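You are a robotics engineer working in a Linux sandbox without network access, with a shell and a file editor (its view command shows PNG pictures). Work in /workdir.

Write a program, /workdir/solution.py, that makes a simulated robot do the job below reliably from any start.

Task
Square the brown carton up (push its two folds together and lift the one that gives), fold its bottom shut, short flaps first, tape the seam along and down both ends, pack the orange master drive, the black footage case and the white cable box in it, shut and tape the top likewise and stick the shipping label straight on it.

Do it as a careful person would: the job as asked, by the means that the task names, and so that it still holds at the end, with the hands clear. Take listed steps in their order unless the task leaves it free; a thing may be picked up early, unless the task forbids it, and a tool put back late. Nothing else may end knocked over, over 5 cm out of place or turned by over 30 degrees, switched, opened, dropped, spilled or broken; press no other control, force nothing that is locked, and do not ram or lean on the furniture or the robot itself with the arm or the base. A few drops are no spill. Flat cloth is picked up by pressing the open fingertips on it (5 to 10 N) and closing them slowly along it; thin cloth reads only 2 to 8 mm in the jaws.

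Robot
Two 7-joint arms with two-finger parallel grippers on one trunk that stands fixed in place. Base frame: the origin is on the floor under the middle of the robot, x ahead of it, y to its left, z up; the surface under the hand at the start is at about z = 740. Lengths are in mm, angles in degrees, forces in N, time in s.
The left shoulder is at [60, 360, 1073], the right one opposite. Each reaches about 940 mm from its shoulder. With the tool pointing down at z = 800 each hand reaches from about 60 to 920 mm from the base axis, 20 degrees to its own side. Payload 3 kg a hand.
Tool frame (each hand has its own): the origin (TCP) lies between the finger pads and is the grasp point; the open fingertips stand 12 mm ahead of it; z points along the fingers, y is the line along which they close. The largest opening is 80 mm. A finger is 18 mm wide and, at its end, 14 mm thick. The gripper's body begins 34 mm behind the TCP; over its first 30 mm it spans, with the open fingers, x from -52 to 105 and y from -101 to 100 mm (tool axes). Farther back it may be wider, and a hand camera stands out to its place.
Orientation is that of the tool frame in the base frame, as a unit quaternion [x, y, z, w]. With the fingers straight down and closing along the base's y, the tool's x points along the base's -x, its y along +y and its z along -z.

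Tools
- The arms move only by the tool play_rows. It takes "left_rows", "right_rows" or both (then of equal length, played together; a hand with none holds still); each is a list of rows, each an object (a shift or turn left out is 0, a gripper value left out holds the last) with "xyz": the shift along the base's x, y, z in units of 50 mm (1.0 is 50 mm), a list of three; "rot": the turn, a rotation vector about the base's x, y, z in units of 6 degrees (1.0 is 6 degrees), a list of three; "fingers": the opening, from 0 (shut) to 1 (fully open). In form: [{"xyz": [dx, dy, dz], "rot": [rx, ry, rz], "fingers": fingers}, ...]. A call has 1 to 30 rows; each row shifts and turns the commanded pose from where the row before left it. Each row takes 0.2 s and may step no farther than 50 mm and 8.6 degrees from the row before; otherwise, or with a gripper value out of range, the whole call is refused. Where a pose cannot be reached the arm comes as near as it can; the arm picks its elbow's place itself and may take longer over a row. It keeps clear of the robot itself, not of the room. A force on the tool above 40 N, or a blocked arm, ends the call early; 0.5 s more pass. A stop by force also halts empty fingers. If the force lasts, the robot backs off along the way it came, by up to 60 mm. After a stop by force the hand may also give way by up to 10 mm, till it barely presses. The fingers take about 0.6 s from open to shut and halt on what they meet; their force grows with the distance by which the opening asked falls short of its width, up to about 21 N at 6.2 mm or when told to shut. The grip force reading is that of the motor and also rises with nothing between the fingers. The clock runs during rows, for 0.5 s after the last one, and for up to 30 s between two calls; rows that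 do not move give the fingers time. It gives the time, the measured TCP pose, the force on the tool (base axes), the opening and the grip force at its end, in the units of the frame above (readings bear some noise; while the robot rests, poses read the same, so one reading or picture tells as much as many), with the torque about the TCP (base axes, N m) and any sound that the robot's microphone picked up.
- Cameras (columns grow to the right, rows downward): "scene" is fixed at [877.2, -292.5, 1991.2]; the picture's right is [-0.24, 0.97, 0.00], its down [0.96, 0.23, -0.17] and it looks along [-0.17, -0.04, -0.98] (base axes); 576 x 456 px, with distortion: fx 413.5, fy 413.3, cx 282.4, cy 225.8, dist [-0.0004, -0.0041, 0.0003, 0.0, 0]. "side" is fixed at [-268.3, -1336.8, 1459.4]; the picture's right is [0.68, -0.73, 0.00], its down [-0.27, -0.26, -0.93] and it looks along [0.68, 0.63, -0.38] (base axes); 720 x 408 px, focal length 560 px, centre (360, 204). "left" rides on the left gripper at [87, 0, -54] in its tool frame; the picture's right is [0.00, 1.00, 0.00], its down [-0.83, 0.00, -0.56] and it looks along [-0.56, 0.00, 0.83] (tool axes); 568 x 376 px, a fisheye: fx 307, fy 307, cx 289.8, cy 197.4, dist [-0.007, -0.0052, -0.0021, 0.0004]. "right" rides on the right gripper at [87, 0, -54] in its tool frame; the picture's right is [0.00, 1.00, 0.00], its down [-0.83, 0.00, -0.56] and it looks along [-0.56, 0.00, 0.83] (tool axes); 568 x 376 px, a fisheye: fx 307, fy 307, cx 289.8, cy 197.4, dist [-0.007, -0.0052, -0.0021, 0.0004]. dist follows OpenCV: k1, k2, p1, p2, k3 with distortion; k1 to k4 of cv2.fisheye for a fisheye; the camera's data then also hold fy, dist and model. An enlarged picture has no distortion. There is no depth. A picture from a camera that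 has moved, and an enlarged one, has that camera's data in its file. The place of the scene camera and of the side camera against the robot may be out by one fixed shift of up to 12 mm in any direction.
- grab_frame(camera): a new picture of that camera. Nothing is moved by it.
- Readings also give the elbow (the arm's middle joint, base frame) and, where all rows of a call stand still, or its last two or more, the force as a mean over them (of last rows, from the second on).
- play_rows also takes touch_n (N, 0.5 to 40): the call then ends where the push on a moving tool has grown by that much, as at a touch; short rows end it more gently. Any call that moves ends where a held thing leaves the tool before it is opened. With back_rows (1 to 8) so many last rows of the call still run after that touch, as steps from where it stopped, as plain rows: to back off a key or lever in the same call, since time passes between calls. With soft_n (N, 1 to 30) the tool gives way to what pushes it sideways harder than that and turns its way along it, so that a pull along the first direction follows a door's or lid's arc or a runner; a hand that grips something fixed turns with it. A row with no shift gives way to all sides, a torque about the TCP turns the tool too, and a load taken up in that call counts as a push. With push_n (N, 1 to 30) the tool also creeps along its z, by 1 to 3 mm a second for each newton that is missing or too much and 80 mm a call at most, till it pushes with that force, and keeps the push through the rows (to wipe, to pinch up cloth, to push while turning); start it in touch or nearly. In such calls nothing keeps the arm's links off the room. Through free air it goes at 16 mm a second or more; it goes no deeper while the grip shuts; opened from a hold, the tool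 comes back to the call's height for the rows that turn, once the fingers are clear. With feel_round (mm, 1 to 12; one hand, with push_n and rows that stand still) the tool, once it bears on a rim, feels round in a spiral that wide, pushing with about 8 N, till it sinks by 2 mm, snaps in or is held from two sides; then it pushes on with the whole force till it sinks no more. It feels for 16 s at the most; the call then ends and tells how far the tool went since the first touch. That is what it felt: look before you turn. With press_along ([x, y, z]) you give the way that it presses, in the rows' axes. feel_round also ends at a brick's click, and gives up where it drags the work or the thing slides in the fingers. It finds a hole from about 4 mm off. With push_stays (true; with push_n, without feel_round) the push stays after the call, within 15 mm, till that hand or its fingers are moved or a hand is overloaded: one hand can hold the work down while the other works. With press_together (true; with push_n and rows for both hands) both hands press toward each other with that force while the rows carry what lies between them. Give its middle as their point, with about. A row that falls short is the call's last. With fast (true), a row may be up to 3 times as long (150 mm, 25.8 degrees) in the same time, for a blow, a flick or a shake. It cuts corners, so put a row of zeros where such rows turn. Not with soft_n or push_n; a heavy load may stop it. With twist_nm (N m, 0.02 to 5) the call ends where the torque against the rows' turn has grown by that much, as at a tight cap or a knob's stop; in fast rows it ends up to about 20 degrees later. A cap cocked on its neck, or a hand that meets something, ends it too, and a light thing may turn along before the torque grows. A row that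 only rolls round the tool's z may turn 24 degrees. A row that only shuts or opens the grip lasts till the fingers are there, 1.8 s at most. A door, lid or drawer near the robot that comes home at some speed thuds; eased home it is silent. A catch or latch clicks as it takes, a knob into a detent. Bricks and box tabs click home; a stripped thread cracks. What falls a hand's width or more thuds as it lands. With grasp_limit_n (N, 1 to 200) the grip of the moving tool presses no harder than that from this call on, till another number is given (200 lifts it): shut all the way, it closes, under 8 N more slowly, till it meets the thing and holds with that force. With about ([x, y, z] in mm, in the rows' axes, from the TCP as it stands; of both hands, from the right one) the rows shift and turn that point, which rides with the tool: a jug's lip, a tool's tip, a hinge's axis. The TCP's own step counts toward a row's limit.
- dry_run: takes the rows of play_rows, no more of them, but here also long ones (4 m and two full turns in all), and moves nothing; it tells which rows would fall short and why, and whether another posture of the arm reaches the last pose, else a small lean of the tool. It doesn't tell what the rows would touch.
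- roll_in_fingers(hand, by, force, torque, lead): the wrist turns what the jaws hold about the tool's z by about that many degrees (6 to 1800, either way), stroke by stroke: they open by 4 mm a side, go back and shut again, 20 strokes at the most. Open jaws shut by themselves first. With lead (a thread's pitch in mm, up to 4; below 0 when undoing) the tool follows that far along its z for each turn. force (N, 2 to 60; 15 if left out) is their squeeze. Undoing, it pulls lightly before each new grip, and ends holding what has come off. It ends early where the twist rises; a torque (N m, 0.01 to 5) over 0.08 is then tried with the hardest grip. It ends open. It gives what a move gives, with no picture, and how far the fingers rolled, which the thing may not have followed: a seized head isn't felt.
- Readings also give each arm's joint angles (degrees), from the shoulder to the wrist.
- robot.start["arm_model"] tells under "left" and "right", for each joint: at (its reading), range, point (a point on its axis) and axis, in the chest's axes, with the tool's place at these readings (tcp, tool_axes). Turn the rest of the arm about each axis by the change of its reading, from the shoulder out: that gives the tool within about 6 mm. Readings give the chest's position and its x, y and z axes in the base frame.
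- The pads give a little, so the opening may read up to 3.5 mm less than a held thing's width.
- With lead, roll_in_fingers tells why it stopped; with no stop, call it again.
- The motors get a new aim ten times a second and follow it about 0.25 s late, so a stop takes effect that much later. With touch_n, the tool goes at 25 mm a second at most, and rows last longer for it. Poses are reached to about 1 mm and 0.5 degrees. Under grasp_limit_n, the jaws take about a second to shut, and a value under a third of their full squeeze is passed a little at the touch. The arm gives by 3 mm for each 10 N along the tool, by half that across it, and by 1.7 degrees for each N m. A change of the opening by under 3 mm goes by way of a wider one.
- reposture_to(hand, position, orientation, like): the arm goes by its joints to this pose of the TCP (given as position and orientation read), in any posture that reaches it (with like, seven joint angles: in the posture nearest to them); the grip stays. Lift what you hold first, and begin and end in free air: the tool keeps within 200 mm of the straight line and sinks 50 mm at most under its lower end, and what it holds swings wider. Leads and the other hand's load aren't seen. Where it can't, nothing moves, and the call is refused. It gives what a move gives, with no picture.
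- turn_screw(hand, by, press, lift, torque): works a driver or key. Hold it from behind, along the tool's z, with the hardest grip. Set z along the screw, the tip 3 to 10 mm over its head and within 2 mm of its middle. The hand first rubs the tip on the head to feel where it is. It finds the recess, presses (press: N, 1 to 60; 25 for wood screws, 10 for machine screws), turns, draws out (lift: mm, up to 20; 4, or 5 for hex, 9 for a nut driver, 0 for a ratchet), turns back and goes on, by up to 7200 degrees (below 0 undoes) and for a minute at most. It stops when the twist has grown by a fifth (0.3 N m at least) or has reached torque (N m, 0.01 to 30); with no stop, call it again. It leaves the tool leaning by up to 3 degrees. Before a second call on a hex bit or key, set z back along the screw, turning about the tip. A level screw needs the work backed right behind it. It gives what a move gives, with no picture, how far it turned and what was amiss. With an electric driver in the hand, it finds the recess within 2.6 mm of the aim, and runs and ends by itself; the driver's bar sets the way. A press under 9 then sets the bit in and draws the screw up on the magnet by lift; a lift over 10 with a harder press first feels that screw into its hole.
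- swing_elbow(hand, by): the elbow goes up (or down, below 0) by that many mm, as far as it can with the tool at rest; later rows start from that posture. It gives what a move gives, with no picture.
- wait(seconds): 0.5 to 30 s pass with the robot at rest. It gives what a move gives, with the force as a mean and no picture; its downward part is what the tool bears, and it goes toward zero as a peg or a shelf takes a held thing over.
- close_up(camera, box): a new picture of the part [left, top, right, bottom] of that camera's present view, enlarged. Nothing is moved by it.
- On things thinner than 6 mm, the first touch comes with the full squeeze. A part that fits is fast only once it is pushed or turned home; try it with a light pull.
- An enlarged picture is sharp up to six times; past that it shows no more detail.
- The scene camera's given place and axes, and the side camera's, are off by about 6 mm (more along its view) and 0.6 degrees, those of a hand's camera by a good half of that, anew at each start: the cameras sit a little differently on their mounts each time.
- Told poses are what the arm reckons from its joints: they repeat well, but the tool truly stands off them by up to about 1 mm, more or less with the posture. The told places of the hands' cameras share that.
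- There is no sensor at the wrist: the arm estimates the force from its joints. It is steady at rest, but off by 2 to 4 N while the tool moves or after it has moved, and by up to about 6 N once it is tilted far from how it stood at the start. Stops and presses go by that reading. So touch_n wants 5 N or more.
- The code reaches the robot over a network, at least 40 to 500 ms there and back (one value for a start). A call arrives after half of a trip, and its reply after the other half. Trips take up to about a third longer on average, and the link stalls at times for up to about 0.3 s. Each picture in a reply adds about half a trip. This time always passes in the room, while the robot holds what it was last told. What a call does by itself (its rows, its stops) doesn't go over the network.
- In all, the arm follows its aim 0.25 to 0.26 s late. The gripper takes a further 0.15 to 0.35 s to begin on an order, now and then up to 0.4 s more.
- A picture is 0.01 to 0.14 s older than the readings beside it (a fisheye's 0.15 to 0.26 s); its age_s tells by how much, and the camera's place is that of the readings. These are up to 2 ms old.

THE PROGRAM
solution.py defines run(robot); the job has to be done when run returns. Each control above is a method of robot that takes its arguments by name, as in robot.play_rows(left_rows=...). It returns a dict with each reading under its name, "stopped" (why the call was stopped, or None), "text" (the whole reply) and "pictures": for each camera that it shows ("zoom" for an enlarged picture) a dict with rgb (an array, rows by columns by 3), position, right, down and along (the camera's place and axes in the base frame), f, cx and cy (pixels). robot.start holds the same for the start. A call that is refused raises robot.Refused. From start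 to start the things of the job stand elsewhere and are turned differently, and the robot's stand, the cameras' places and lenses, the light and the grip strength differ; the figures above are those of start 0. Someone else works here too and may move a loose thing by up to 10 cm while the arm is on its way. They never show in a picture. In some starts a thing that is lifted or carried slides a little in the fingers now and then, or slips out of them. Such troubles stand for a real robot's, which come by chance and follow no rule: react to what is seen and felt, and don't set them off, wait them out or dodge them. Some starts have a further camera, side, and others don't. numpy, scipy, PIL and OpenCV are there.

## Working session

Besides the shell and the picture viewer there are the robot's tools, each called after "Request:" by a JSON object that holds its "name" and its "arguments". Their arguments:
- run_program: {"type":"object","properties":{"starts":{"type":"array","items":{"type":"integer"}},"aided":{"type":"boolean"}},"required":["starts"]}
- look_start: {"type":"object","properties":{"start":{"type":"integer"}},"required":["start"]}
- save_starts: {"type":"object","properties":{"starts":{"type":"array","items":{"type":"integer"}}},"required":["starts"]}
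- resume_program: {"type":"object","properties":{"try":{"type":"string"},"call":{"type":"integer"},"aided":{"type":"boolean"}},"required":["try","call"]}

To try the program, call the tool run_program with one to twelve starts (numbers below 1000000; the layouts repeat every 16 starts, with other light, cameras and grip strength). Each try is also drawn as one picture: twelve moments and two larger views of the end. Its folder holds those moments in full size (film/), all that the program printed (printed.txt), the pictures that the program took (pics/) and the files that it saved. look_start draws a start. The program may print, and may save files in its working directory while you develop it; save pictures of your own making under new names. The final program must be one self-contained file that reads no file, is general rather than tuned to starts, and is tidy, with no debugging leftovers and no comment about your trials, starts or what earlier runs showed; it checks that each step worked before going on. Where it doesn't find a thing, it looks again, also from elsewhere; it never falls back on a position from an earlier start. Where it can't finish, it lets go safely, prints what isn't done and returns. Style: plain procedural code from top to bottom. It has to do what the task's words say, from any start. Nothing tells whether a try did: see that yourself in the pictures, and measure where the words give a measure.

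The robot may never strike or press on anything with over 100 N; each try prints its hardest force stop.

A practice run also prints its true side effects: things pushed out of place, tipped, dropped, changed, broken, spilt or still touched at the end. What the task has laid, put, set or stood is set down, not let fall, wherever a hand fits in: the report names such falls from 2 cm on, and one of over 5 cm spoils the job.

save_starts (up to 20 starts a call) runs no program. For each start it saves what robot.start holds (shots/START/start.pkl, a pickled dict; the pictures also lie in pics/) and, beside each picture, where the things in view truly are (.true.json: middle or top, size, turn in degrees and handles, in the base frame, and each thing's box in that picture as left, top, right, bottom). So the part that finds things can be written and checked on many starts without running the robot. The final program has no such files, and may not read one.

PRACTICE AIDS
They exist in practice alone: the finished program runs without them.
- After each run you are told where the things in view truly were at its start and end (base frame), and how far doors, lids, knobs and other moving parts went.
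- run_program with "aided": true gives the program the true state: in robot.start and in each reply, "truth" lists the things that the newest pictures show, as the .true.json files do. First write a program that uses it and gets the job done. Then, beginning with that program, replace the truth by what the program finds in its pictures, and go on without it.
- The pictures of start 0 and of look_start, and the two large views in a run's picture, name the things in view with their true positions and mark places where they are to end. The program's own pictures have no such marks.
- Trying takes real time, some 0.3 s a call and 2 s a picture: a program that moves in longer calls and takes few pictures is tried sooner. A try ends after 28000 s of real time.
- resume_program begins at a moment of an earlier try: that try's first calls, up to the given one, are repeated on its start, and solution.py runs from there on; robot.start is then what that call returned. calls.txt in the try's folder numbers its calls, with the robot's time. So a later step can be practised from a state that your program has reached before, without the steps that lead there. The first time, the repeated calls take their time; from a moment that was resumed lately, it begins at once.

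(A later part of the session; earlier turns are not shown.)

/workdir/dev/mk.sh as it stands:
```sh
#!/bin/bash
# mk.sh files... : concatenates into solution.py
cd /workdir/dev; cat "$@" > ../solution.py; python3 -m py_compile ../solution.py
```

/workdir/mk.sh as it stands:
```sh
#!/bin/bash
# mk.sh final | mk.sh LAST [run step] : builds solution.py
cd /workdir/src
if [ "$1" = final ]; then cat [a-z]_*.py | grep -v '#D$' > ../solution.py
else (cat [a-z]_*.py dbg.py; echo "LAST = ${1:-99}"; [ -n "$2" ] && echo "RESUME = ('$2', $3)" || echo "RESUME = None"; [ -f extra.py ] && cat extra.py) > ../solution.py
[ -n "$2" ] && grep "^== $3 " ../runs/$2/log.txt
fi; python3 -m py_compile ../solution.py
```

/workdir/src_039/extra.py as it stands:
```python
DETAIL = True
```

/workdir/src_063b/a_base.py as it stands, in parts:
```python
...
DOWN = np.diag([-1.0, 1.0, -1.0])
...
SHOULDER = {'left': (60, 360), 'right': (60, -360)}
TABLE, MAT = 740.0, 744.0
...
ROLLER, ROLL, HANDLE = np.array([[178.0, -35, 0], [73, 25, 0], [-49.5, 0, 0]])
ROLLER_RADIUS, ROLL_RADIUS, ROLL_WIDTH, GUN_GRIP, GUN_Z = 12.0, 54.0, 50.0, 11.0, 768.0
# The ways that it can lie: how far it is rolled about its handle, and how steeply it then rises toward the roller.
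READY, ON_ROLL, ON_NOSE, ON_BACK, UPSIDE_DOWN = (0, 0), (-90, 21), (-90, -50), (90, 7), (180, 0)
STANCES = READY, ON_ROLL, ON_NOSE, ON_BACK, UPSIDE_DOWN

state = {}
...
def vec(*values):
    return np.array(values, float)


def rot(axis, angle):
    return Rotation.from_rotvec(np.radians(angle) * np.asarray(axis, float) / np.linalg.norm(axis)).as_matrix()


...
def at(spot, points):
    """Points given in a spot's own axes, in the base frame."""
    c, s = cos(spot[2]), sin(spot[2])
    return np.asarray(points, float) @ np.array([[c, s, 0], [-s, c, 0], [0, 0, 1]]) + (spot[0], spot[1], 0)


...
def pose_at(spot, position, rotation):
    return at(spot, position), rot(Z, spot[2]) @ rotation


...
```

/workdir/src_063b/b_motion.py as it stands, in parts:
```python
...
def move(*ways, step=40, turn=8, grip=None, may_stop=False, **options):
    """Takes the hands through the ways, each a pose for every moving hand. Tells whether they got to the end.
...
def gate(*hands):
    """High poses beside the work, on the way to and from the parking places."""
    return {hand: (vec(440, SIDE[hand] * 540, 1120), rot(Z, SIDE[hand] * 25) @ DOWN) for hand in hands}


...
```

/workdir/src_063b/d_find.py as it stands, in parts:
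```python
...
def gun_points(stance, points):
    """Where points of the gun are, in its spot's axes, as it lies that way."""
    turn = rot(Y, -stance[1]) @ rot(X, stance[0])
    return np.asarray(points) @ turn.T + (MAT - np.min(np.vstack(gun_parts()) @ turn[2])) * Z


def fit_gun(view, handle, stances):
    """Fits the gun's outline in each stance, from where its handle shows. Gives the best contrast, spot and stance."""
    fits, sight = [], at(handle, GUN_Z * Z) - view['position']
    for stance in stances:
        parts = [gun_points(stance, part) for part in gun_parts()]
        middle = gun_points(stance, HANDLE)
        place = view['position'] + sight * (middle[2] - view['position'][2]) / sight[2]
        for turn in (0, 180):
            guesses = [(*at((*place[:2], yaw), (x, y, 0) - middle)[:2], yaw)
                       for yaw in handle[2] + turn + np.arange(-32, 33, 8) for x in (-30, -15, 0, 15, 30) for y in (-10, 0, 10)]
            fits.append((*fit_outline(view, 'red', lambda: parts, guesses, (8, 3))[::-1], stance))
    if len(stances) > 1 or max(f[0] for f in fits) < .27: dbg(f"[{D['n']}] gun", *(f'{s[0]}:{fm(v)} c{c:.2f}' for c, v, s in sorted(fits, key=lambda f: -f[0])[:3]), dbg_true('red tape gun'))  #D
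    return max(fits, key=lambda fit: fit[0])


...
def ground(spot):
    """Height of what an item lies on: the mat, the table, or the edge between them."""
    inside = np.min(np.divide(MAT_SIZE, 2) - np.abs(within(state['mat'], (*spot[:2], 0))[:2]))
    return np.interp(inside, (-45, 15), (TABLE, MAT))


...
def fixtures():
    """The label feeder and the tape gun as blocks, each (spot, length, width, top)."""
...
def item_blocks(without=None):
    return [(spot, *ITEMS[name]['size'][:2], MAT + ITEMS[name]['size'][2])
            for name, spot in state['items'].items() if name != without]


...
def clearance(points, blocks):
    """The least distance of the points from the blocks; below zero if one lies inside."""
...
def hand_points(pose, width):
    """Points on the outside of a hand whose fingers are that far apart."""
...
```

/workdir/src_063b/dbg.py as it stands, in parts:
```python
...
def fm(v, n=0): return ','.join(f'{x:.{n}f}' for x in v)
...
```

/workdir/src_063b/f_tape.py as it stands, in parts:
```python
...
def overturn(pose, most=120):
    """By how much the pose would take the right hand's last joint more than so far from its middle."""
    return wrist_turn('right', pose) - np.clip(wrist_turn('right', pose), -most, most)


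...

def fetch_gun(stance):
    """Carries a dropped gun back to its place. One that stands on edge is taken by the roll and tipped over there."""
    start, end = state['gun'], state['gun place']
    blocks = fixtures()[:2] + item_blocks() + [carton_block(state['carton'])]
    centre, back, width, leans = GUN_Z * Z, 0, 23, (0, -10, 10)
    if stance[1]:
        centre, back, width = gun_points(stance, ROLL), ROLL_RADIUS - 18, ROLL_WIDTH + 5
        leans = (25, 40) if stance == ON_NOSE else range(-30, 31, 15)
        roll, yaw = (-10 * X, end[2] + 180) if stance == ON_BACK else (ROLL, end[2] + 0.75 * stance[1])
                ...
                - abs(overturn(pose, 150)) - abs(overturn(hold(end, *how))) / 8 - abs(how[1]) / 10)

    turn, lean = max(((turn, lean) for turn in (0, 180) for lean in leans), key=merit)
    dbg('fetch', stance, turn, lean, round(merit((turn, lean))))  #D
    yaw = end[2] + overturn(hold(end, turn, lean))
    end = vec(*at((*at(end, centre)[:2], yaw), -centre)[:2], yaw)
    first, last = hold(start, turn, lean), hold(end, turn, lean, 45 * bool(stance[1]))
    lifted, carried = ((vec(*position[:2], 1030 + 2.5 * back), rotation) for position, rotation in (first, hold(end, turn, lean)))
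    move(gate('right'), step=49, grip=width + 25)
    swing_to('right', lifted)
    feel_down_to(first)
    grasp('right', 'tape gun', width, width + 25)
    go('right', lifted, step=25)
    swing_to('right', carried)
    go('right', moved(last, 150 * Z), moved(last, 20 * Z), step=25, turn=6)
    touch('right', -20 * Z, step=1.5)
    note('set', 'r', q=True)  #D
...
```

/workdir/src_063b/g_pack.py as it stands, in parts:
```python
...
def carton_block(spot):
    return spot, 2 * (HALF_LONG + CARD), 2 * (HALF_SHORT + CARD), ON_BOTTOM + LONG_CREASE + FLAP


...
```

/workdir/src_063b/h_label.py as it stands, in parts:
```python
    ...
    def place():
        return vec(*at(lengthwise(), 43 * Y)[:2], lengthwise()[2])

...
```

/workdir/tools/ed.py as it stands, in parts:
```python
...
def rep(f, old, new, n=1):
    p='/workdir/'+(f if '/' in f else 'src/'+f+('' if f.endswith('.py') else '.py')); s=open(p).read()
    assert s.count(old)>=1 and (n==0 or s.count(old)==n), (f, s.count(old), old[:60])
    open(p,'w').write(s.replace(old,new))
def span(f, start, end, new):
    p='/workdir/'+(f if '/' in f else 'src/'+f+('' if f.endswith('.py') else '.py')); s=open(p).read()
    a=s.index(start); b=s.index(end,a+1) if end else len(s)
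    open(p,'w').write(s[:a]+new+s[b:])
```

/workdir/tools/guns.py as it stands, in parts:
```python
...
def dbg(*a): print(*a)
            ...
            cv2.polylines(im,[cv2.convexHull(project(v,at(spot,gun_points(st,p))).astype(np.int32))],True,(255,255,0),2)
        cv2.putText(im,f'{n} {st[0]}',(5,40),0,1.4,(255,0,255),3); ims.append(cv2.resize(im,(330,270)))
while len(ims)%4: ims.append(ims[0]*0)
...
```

```bash
cd /workdir && python3 tools/guns.py 063_start123 2>&1 | tail; cat dev/extra_flip.py dev/extra_ready.py
```

```text
[063_start123 140 was 0:519,-742,24] gun 0:519,-742,24 c0.32 -90:507,-730,35 c0.26 180:504,-718,42 c0.18 
[063_start123 156 was 0:526,-680,11] gun 0:526,-680,11 c0.33 -90:516,-670,19 c0.25 180:516,-653,29 c0.19 
[063_start123 422 was -90:531,-408,-22] gun -90:531,-408,-22 c0.22 90:622,-443,-12 c0.20 -90:617,-441,-13 c0.19 
[063_start123 437 was -90:531,-409,-22] gun -90:531,-409,-22 c0.22 90:622,-443,-12 c0.20 -90:618,-441,-13 c0.19 
[063_start123 452 was -90:531,-409,-22] gun -90:531,-409,-22 c0.21 90:622,-443,-12 c0.20 -90:618,-441,-13 c0.19 
[063_start123 467 was -90:547,-422,-12] gun -90:547,-422,-12 c0.24 -90:517,-405,-21 c0.21 90:567,-429,-10 c0.19 
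[063_start123 491 was -90:548,-429,-7] gun -90:548,-429,-7 c0.25 90:565,-433,-6 c0.21 -90:511,-413,-17 c0.19 
def tape_test(middle):
    find_carton(standing_shape(middle, 90, SPRUNG_ANGLE))
    if 'once' not in D:
        D['once'] = 1; ready_gun(); state['lifted'].add('tape gun'); flip_gun(); dbg_side()
    ready_gun(); dbg_side()
STEPS[4] = ('test', tape_test, ON_FLAPS)
def tape_test(middle):
    find_carton(standing_shape(middle, 90, SPRUNG_ANGLE))
    if 'once' not in D:
        D['once'] = 1; state['gun place'] = state['gun']; state['lifted'].add('tape gun')
    ready_gun(); dbg_side()
STEPS[4] = ('test', tape_test, ON_FLAPS)
```

View /workdir/pics/m.png

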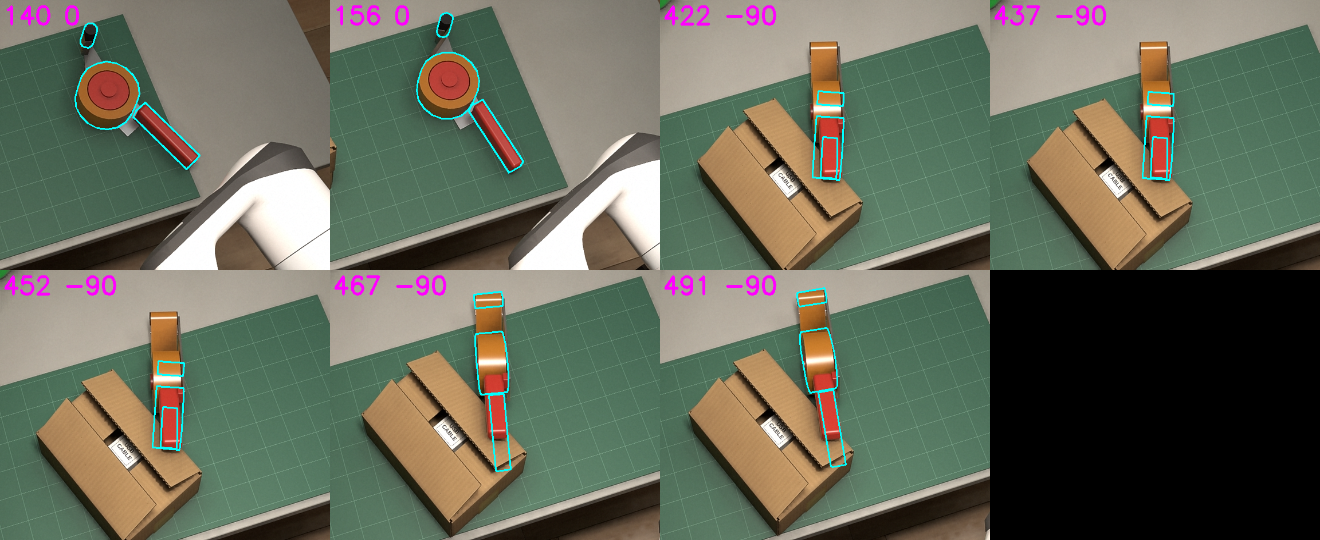

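```bash
cd /workdir && diff src_062/e_carton.py src/e_carton.py; cp runs/063_start123/solution.py solution.py; python3 tools/mock.py "[9,11,13]" "[1,2,3,4,5]" 2>&1 | grep -E "close|work"; ./mk.sh 99; grep -B12 -A4 "RETRY" runs/063_start121/log.txt | head -50 | cut -c1-220; cat tools/caps.py | head -40
```

```text
137,139c137,144
<         turn = rot(Y, angle * part)
<         return {hand: pose_at(start + (end - start) * part, height * Z + turn @ (hold + s * (half_gap + CARD + 14.7 + gap) * Y),
<                               turn @ rot(Y, pitch) @ rot(X, -65 * s) @ rot(Z, 90 * s) @ DOWN) for hand, s in SIDE.items()}
---
>         turn, spot, poses = rot(Y, angle * part), start + (end - start) * part, {}
>         for hand, s in SIDE.items():
>             # A carton that is turned to the left needs a flatter left hand, or the forearm cannot twist far enough.
>             lean = np.interp(spot[2], (8, 18), (65, 77)) if hand == 'left' and angle and half_gap == HALF_SHORT else 65
>             rotation = rot(Y, pitch) @ rot(X, -lean * s) @ rot(Z, 90 * s) @ DOWN
>             position = hold + s * (half_gap + CARD + gap) * Y - rotation @ (9, 0, 12)
>             poses[hand] = pose_at(spot, height * Z + turn @ position, turn @ rotation)
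>         return poses
142c147
<     if measured('left')[0][1] > 600:
---
>     if is_parked('left'):
174c179
<     roll(lengthwise(), target, HALF_SHORT, (middle, middle + 2, middle), 0, 25 * Z, angle=0)
---
>     roll(lengthwise(), target, HALF_SHORT, (middle, middle + 2, middle), 12, 33 * Z, angle=0)
182c187
<         roll(start, work_spot(), HALF_LONG, (ON_LONG_WALL - 2, 930, ON_FLAPS), -45, 30 * Z)
---
>         roll(start, work_spot(), HALF_LONG, (ON_LONG_WALL - 2, 930, ON_FLAPS), -45, vec(-2, 0, 32))
199,200c204,205
<         roll(lengthwise(), spot * (1, 1, 0) + (25, 0, 0), HALF_SHORT, (ON_FLAPS, 945, ON_SHORT_WALL), -45, 0 * Z)
<     roll(lengthwise(), spot, HALF_SHORT, (ON_SHORT_WALL, 895, ON_BOTTOM), -62, -30 * X)
---
>         roll(lengthwise(), spot * (1, 1, 0) + (25, 0, 0), HALF_SHORT, (ON_FLAPS, 945, ON_SHORT_WALL), -45, vec(-2, 0, 2))
>     roll(lengthwise(), spot, HALF_SHORT, (ON_SHORT_WALL, 895, ON_BOTTOM), -62, vec(-33, 0, 1))
9 work [ 595.  -295.     6.9] pack [ 500. -225.   32.] 732
   close {'2 roll:943 l feeder': 3, '5 roll:943 l feeder': -23, '5 roll:939 l feeder': -17, '5 roll:944 l feeder': -5}
11 work [ 595.  -279.     8.6] pack [ 510. -219.   32.] 733
   close {'1 open_carton:867 l feeder': 2, '1 open_carton:868 l feeder': 2, '1 open_carton:870 l feeder': 4, '2 roll:943 l feeder': 3, '5 roll:943 l feeder': -14, '5 roll:939 l feeder': -14, '5 roll:944 l feeder': -5}
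13 work [ 565.  -270.    10.1] pack [ 530. -205.   32.] 735
   close {'2 roll:943 l feeder': 3, '5 roll:943 l feeder': -23, '5 roll:932 l feeder': -2, '5 roll:932 r gun': 6, '5 roll:935 l feeder': -3, '5 roll:935 r gun': 6, '5 roll:936 l feeder': -3, '5 roll:936 r gun': 7, '5 roll:939 l feeder': -17, '5 roll:944 l feeder': -5}
== 0 look round [call 0] t=0.0 real=0
correction 6 -3.24,6.08,18.07,0.14,-0.46,0.75
== 1 square the carton up [call 20] t=34.8 real=29
[22] gun 0:521,-691,11 c0.27 0:420,-711,191 c0.16 
   orang 420,-108,35 c0.78 err 0.4,-0.2,0
   black 625,119,27 c0.48 err 0.5,-0.6,0
   white 403,154,-70 c0.60 err 0.2,-0.9,0
flat [ 664.3 -331.8  -50.6]
spot orange master drive [ 420.4 -108.2   35.4] [428.2 -63.9  35.4] 15 15
   hand sees 0.98
   [30-31] SHIFTED orange master drive by 71,68,0 to 491,-40,755 yaw 124.0 tilt 0
[32] grasp |l 413,-114,765 F1,-0,2  
RETRY [32] Unfinished('the orange master drive is not in the hand') require:116 < grasp:247 < carry_item:1350 < move_item_aside:1411 < square_up:903 < succeeds:1621
[32] then |l 413,-114,765 F1,-0,2 q48,37,6,116,-20,29,-74 |r 150,-740,1120 F-2,-2,-0 q-75,-30,-2,141,-1,69,-1  
[43] gun 0:520,-691,11 c0.27 0:420,-711,191 c0.16 
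   orang 491,-40,34 c0.88 err -0.1,-0.2,0
   black 625,119,27 c0.49 err 0.7,-0.6,0
--
heard rrrrrrrrrrrrrrrr
[203] cut 45 wall -11.4 |r 373,-335,1032 e1.0 F-3,-5,-4 o22 bb90 fb90 lb92 rb91 
   [204] extra {'heard': 'snap'}
[204] cut 38 wall -11.4 |r 392,-330,1043 e1.3 F-6,-7,-3 o22 bb90 fb90 lb92 rb91 
rips 0 snaps 1
[219] carton 592.5,-263.1,17.4,2.1 c0.28,0.27 yaw 17.0 
   tape end -1 0.38 along 0.45
   tape end 1 0.35
== 5 turn the carton over [call 235] t=500.8 real=670
[240] carton 592.7,-263.9,17.5,2.2 c0.27 yaw 17.0 
[245] beside |l 554,-137,881 d2,-0,1 F-0,-0,4 q54,34,-10,112,164,40,-33 |r 632,-392,880 F1,-4,1 q-25,39,3,104,62,86,-13 bb90 fb90 lb92 rb91 rw88 
   [247] extra {'left hand out of reach, approached as far as the arm can': 'row 1 (row 1: joint 5 at its end (1 is at the shoulder); short by 3.0 mm and 1.0 degrees)'}
RETRY [247] Unfinished('left hand out of reach, approached as far as the arm can') require:116 < move:171 < roll:936 < turn_over:983 < succeeds:1621
[247] then |l 560,-155,880 F-0,-0,2 q53,36,-9,108,164,38,-33 |r 626,-369,880 F-1,-4,1 q-23,37,4,108,63,84,-14 bb90 fb90 lb92 rb91 rw88 
[257] carton 592.7,-264.1,17.5,2.1 c0.27 yaw 17.0 
[262] beside |l 552,-136,880 F-0,-1,3 q49,33,-5,112,164,39,-36 |r 632,-391,880 F-0,-5,0 q-25,39,4,104,62,87,-13 bb90 fb90 lb92 rb91 rw88 
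   [264] extra {'left hand out of reach, approached as far as the arm can': 'row 2 (row 2: joint 5 at its end (1 is at the shoulder); short by 3.0 mm and 1.0 degrees)'}
RETRY [264] Unfinished('left hand out of reach, approached as far as the arm can') require:116 < move:171 < roll:936 < turn_over:983 < succeeds:1621
[264] then |l 560,-158,882 F-0,-0,3 q57,36,-12,108,164,38,-31 |r 625,-367,880 F2,-5,2 q-23,37,4,108,63,84,-14 bb90 fb90 lb92 rb91 rw88 
[274] carton 592.8,-264.0,17.6,2.2 c0.27 yaw 17.0 
[279] beside |l 553,-136,880 F-1,-1,3 q48,33,-5,112,164,39,-35 |r 632,-392,881 F1,-5,0 q-24,39,3,104,62,87,-13 bb90 fb90 lb92 rb91 rw88 
   [280] extra {'left hand out of reach, approached as far as the arm can': 'row 2 (row 2: joint 5 at its end (1 is at the shoulder); short by 4.0 mm and 1.0 degrees)'}
RETRY [280] Unfinished('left hand out of reach, approached as far as the arm can') require:116 < move:171 < roll:935 < turn_over:983 < succeeds:1621
[280] then |l 559,-152,880 F-0,-1,3 q53,35,-9,109,164,38,-32 |r 627,-372,880 F1,-6,1 q-23,37,4,107,63,85,-14 bb90 fb90 lb92 rb91 rw88 
[290] carton 592.7,-264.0,17.5,2.1 c0.27 yaw 17.0 
[295] beside |l 552,-137,880 F0,-0,1 q49,33,-5,112,164,40,-36 |r 632,-392,880 F0,-7,1 q-24,39,3,104,62,87,-13 bb90 fb90 lb92 rb91 rw88 
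   [297] extra {'left hand out of reach, approached as far as the arm can': 'row 2 (row 2: joint 5 at its end (1 is at the shoulder); short by 3.0 mm and 1.0 degrees)'}
RETRY [297] Unfinished('left hand out of reach, approached as far as the arm can') require:116 < move:171 < roll:936 < turn_over:983 < succeeds:1621
[297] then |l 561,-158,880 F0,-0,4 q54,36,-10,108,163,37,-31 |r 626,-367,880 F1,-4,0 q-23,37,4,108,63,84,-14 bb90 fb90 lb92 rb91 rw88 
[307] carton 592.8,-264.0,17.5,2.1 c0.27 yaw 17.0 
[312] beside |l 553,-137,881 F0,1,4 q49,33,-5,112,164,39,-35 |r 633,-392,880 F1,-5,-1 q-24,39,3,104,62,87,-13 bb90 fb90 lb92 rb91 rw88 
   [314] extra {'left hand out of reach, approached as far as the arm can': 'row 1 (row 1: joint 5 at its end (1 is at the shoulder); short by 3.0 mm and 1.0 degrees)'}
import numpy as np, kin
from kin import rot,X,Y,Z,DOWN,V
DH=[(0,333,0),(0,0,-90),(0,316,90),(82.5,0,90),(-82.5,384,-90),(0,0,90),(88,0,90)]
def frames(h,q):
    qs=[q[0],q[1],q[2],-q[3],q[4],180-q[5],q[6]+45]; p=V(60,360 if h=='left' else -360,740); R=np.eye(3); out=[(p,R)]
    for (a,d,al),t in zip(DH,qs):
        p=p+R[:,0]*a; R=R@rot(X,al); p=p+R[:,2]*d; R=R@rot(Z,t); out.append((p,R))
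    out.append((p+R[:,2]*210.4,R@rot(Z,-45))); return out
CAPS={'base':(0,(-70,0,50),(0,0,60),75),'col':(0,(0,0,60),(0,0,280),58),'l1':(1,(0,0,-150),(0,-70,0),57),'sh':(2,(0,0,-76),(0,0,76),60),'l2':(2,(0,0,70),(0,-150,0),56),
 'up':(3,(0,0,-220),(0,0,-70),56),'el':(4,(0,0,-62),(0,0,62),57),'fa':(5,(0,0,-310),(0,0,-210),57),'fb':(5,(0,80,-190),(0,90,-20),34),'w':(6,(0,0,-85),(0,0,8),48),'w7':(7,(0,0,-45),(0,0,80),47)}
def spheres(h,q,names):
    F=frames(h,q); out=[]
    for n in names:
        i,a,b,r=CAPS[n]
        for c in np.linspace(a,b,7): out.append((*(F[i][0]+F[i][1]@c),r))
    return np.array(out)
HAND=np.array([(s*x,y,z) for s in(-1,1) for y in range(-102,103,17) for x,z in((20,-34),(25,-70),(30,-108))]+[(x,y,z) for y in(-15,15) for x,z in((-52,-40),(-52,-77),(77,-62),(99,-46),(112,-62),(90,-79),(60,-100))])
GUN=np.array([(x,y,z) for x in np.linspace(0,128,7) for y in(-12,12) for z in(-14,18)]+[(-62+54*np.cos(a),25+54*np.sin(a),z) for a in np.arange(0,6.28,.4) for z in(-24,24)])
def pts(pose,P): return np.c_[pose[0]+P@pose[1].T,np.zeros(len(P))]
def gap(a,b): return float((np.linalg.norm(a[:,None,:3]-b[None,:,:3],axis=2)-a[:,None,3]-b[None,:,3]).min())
def slab(a,x0,x1,top=740):
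    dx=np.maximum(np.maximum(x0-a[:,0],a[:,0]-x1),0); dz=np.maximum(a[:,2]-top,0)
    inside=np.minimum(np.minimum(a[:,0]-x0,x1-a[:,0]),top-a[:,2])
    return float((np.where(inside>0,-inside,np.hypot(dx,dz))-a[:,3]).min())
def gun_pose(spot,top,x,z,lean,y=0):
    ax=rot(Y,-lean)@np.column_stack([-Z,X,-Y]); T=rot(Z,spot[2])
    return T@(V(x,y,top+z)-ax@V(168,-35,0))+V(spot[0],spot[1],0),T@ax@DOWN
def clear(q,mat):
    pose=kin.fk('right',q); body=spheres('right',q,['base','col','l1','sh','l2','up']); w=spheres('right',q,['w','w7','fb']); H=pts(pose,HAND); G=pts(pose,GUN); al=np.vstack([H,G,w])
    return np.array([gap(H,body),gap(G,body),gap(w,body),min(slab(al,mat-200,2000),slab(al,mat-185,2000,744)),slab(al,-200,165),kin.margin('right',np.array(q))])
if __name__=='__main__':
    q=[-47,-5,12,160,48,108,-59]; print(frames('right',q)[-1],kin.fk('right',q))
    q2,_=kin.ik('right',*gun_pose((568,-270,10.3),933,-140.6,5,72),q); print(q2,clear(q2,495))
    q2,_=kin.ik('right',*gun_pose((568,-270,10.3),933,-129.6,13,55),q); print(q2,clear(q2,495)); print(clear(q,495))
```

```bash
cd /workdir && cat tools/ed.py; cat runs/063_start123/printed.txt | tail -12 | cut -c1-300
```

```text
"""from ed import *: rep(file, old, new) / span(file, start, end, new)"""
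def rep(f, old, new, n=1):
    p='/workdir/'+(f if '/' in f else 'src/'+f+('' if f.endswith('.py') else '.py')); s=open(p).read()
    assert s.count(old)>=1 and (n==0 or s.count(old)==n), (f, s.count(old), old[:60])
    open(p,'w').write(s.replace(old,new))
def span(f, start, end, new):
    p='/workdir/'+(f if '/' in f else 'src/'+f+('' if f.endswith('.py') else '.py')); s=open(p).read()
    a=s.index(start); b=s.index(end,a+1) if end else len(s)
    open(p,'w').write(s[:a]+new+s[b:])
An attempt to tape the bottom failed: stopped in row 3 (right hand): the held thing left the tool; the commanded pose is now the measured one
An attempt to tape the top failed: stopped in row 16 (right hand): the held thing left the tool; the commanded pose is now the measured one
An attempt to tape the top failed: the hand met something on its way to the tape gun
An attempt to tape the top failed: the hand met something on its way to the tape gun
An attempt to tape the top failed: the hand met something on its way to the tape gun
An attempt to tape the top failed: right hand out of reach, approached as far as the arm can
An attempt to tape the top failed: right hand out of reach, approached as far as the arm can
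Not done: tape the top; stick the label on
```

```bash
cd /workdir && PYTHONPATH=tools:$PYTHONPATH python3 - <<'E'
from ed import *
rep('a_base','''READY, ON_ROLL, ON_NOSE, ON_BACK, UPSIDE_DOWN = (0, 0), (-90, 21), (-90, -50), (90, 7), (180, 0)
STANCES = READY, ON_ROLL, ON_NOSE, ON_BACK, UPSIDE_DOWN''','''READY, ON_BACK, UPSIDE_DOWN = (0, 0), (90, 7), (180, 0)
STANCES = READY, ON_BACK, UPSIDE_DOWN, *((-90, rise) for rise in (21, 3, -15, -32, -50))''')
span('f_tape','def fetch_gun','    move(gate(\'right\'), step=49, grip=width + 25)','''def overreach(pose, most):
    """By how much the pose would take the right wrist more than so far out from its shoulder."""
    return max(np.linalg.norm((pose[0] - 210 * pose[1][:, 2])[:2] - SHOULDER['right']) - most, 0)


def fetch_gun(stance):
    """Carries a dropped gun back to its place. One that stands on edge is taken by the roll and tipped over there."""
    start, end, rise = state['gun'], state['gun place'], stance[1]
    blocks = fixtures()[:2] + item_blocks() + [carton_block(state['carton'])]
    centre, back, width, leans = GUN_Z * Z, 0, 23, (0, -10, 10)
    if rise:
        centre, back, width = gun_points(stance, ROLL), ROLL_RADIUS - 18, ROLL_WIDTH + 5
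        leans = range(max(-30, -20 - rise), 46, 15)
        roll, yaw = (-10 * X, end[2] + 180) if stance == ON_BACK else (ROLL, end[2] + 0.75 * max(rise, 0))
        end = vec(*at((*at(end, roll)[:2], yaw), (-centre[0], ROLL_RADIUS + 10, 0))[:2], yaw)

    def hold(spot, turn, lean, tilt=0):
        rotation, pivot = rot(Y, lean) @ rot(Z, turn) @ DOWN, vec(0, -ROLL_WIDTH / 2, MAT)
        position = pivot + rot(X, tilt) @ (centre - back * rotation[:, 2] - pivot) + (ground(spot) - MAT) * Z
        return pose_at(spot, position, rot(X, tilt) @ rotation)

    def merit(how):
        pose = hold(start, *how)
        return (min(clearance(hand_points(pose, width + 25), blocks), 12) - overreach(pose, 740) / 3
                - abs(overturn(pose, 150)) - abs(overturn(hold(end, *how))) / 8 - abs(how[1]) / 10)

    turn, lean = max(((turn, lean) for turn in (0, 180) for lean in leans), key=merit)
    dbg('fetch', stance, turn, lean, round(merit((turn, lean))))  #D
    first, lean = hold(start, turn, lean), lean + min(rise, 0)
    yaw = end[2] + overturn(hold(end, turn, lean))
    end = vec(*at((*at(end, centre)[:2], yaw), -centre)[:2], yaw)
    end[0] -= overreach(hold(end, turn, lean, 45 * bool(rise)), 720)
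    level, last = hold(end, turn, lean), hold(end, turn, lean, 45 * bool(rise))
    lifted, carried = ((vec(*position[:2], 1030 + 2.5 * back), rotation) for position, rotation in (first, level))
''')
rep('d_find',"f'{s[0]}:{fm(v)} c{c:.2f}'","f'{s[0]}/{s[1]}:{fm(v)} c{c:.2f}'")
rep('tools/guns.py',"f'{n} {st[0]}'","f'{n} {st[0]} {st[1]}'")
E
./mk.sh 99; grep -l "\] gun .*:.*:.*:" runs/*/log.txt | cut -d/ -f2 | tr '\n' ' '; time python3 tools/guns.py 063_start123 047_start31 052_start31 2>&1 | cut -c1-150
```

```text
045_start31 046_start31 047_start25 047_start27 047_start31 049_start31 050_start31 051_start31 052_start31 053_start25 053_start31 053_start42 054_start31 062_start112 063_start109 063_start120 063_start123 [063_start123 140 was 0:519,-742,24] gun 0/0:519,-742,24 c0.32 -90/21:507,-730,35 c0.26 -90/-15:495,-713,17 c0.25 
[063_start123 156 was 0:526,-680,11] gun 0/0:526,-680,11 c0.33 -90/3:510,-661,13 c0.25 -90/21:516,-670,19 c0.25 
[063_start123 422 was -90:531,-408,-22] gun -90/-32:583,-424,-17 c0.28 -90/-15:589,-427,-16 c0.23 -90/3:542,-420,-13 c0.23 
[063_start123 437 was -90:531,-409,-22] gun -90/-32:583,-424,-17 c0.28 -90/-15:589,-427,-16 c0.23 -90/3:556,-422,-13 c0.22 
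[063_start123 452 was -90:531,-409,-22] gun -90/-32:582,-424,-17 c0.28 -90/-15:589,-427,-16 c0.23 -90/3:552,-421,-13 c0.22 
[063_start123 467 was -90:547,-422,-12] gun -90/-15:555,-418,-15 c0.26 -90/-32:551,-415,-16 c0.26 -90/3:541,-419,-13 c0.24 
[063_start123 491 was -90:548,-429,-7] gun -90/-15:556,-423,-12 c0.28 -90/3:543,-424,-9 c0.26 -90/-32:569,-424,-13 c0.26 
[047_start31 159 was -90:690,-469,203] gun -90/21:688,-469,201 c0.36 180/0:697,-483,217 c0.27 -90/3:680,-460,211 c0.27 
[047_start31 183 was -90:693,-472,204] gun -90/21:691,-473,203 c0.36 180/0:700,-486,219 c0.28 -90/3:682,-463,212 c0.27 
[047_start31 207 was -90:694,-475,205] gun -90/21:692,-476,204 c0.36 180/0:701,-490,220 c0.28 -90/3:683,-466,214 c0.27 
[052_start31 137 was 180:572,-593,-11] gun 180/0:572,-593,-11 c0.29 90/7:569,-593,-7 c0.23 -90/3:566,-560,-5 c0.16 
[052_start31 168 was -90:366,-520,-57] gun -90/-50:366,-520,-57 c0.15 -90/3:370,-551,-22 c0.15 0/0:378,-582,-22 c0.15 
real	0m38.350s
user	0m38.021s
sys	0m0.491s
```

View /workdir/pics/m.png

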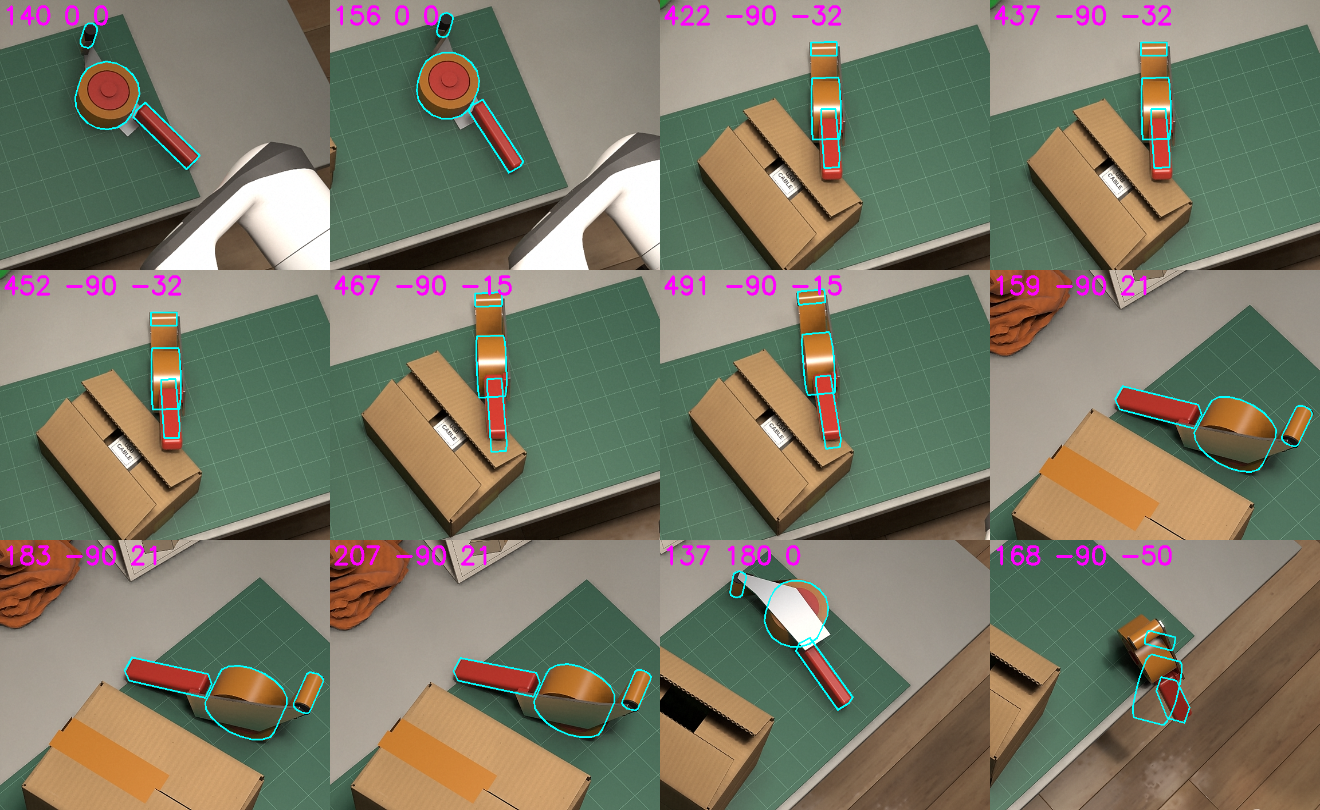

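```bash
cd /workdir && ./mk.sh 99
```

```text
(no output)
```

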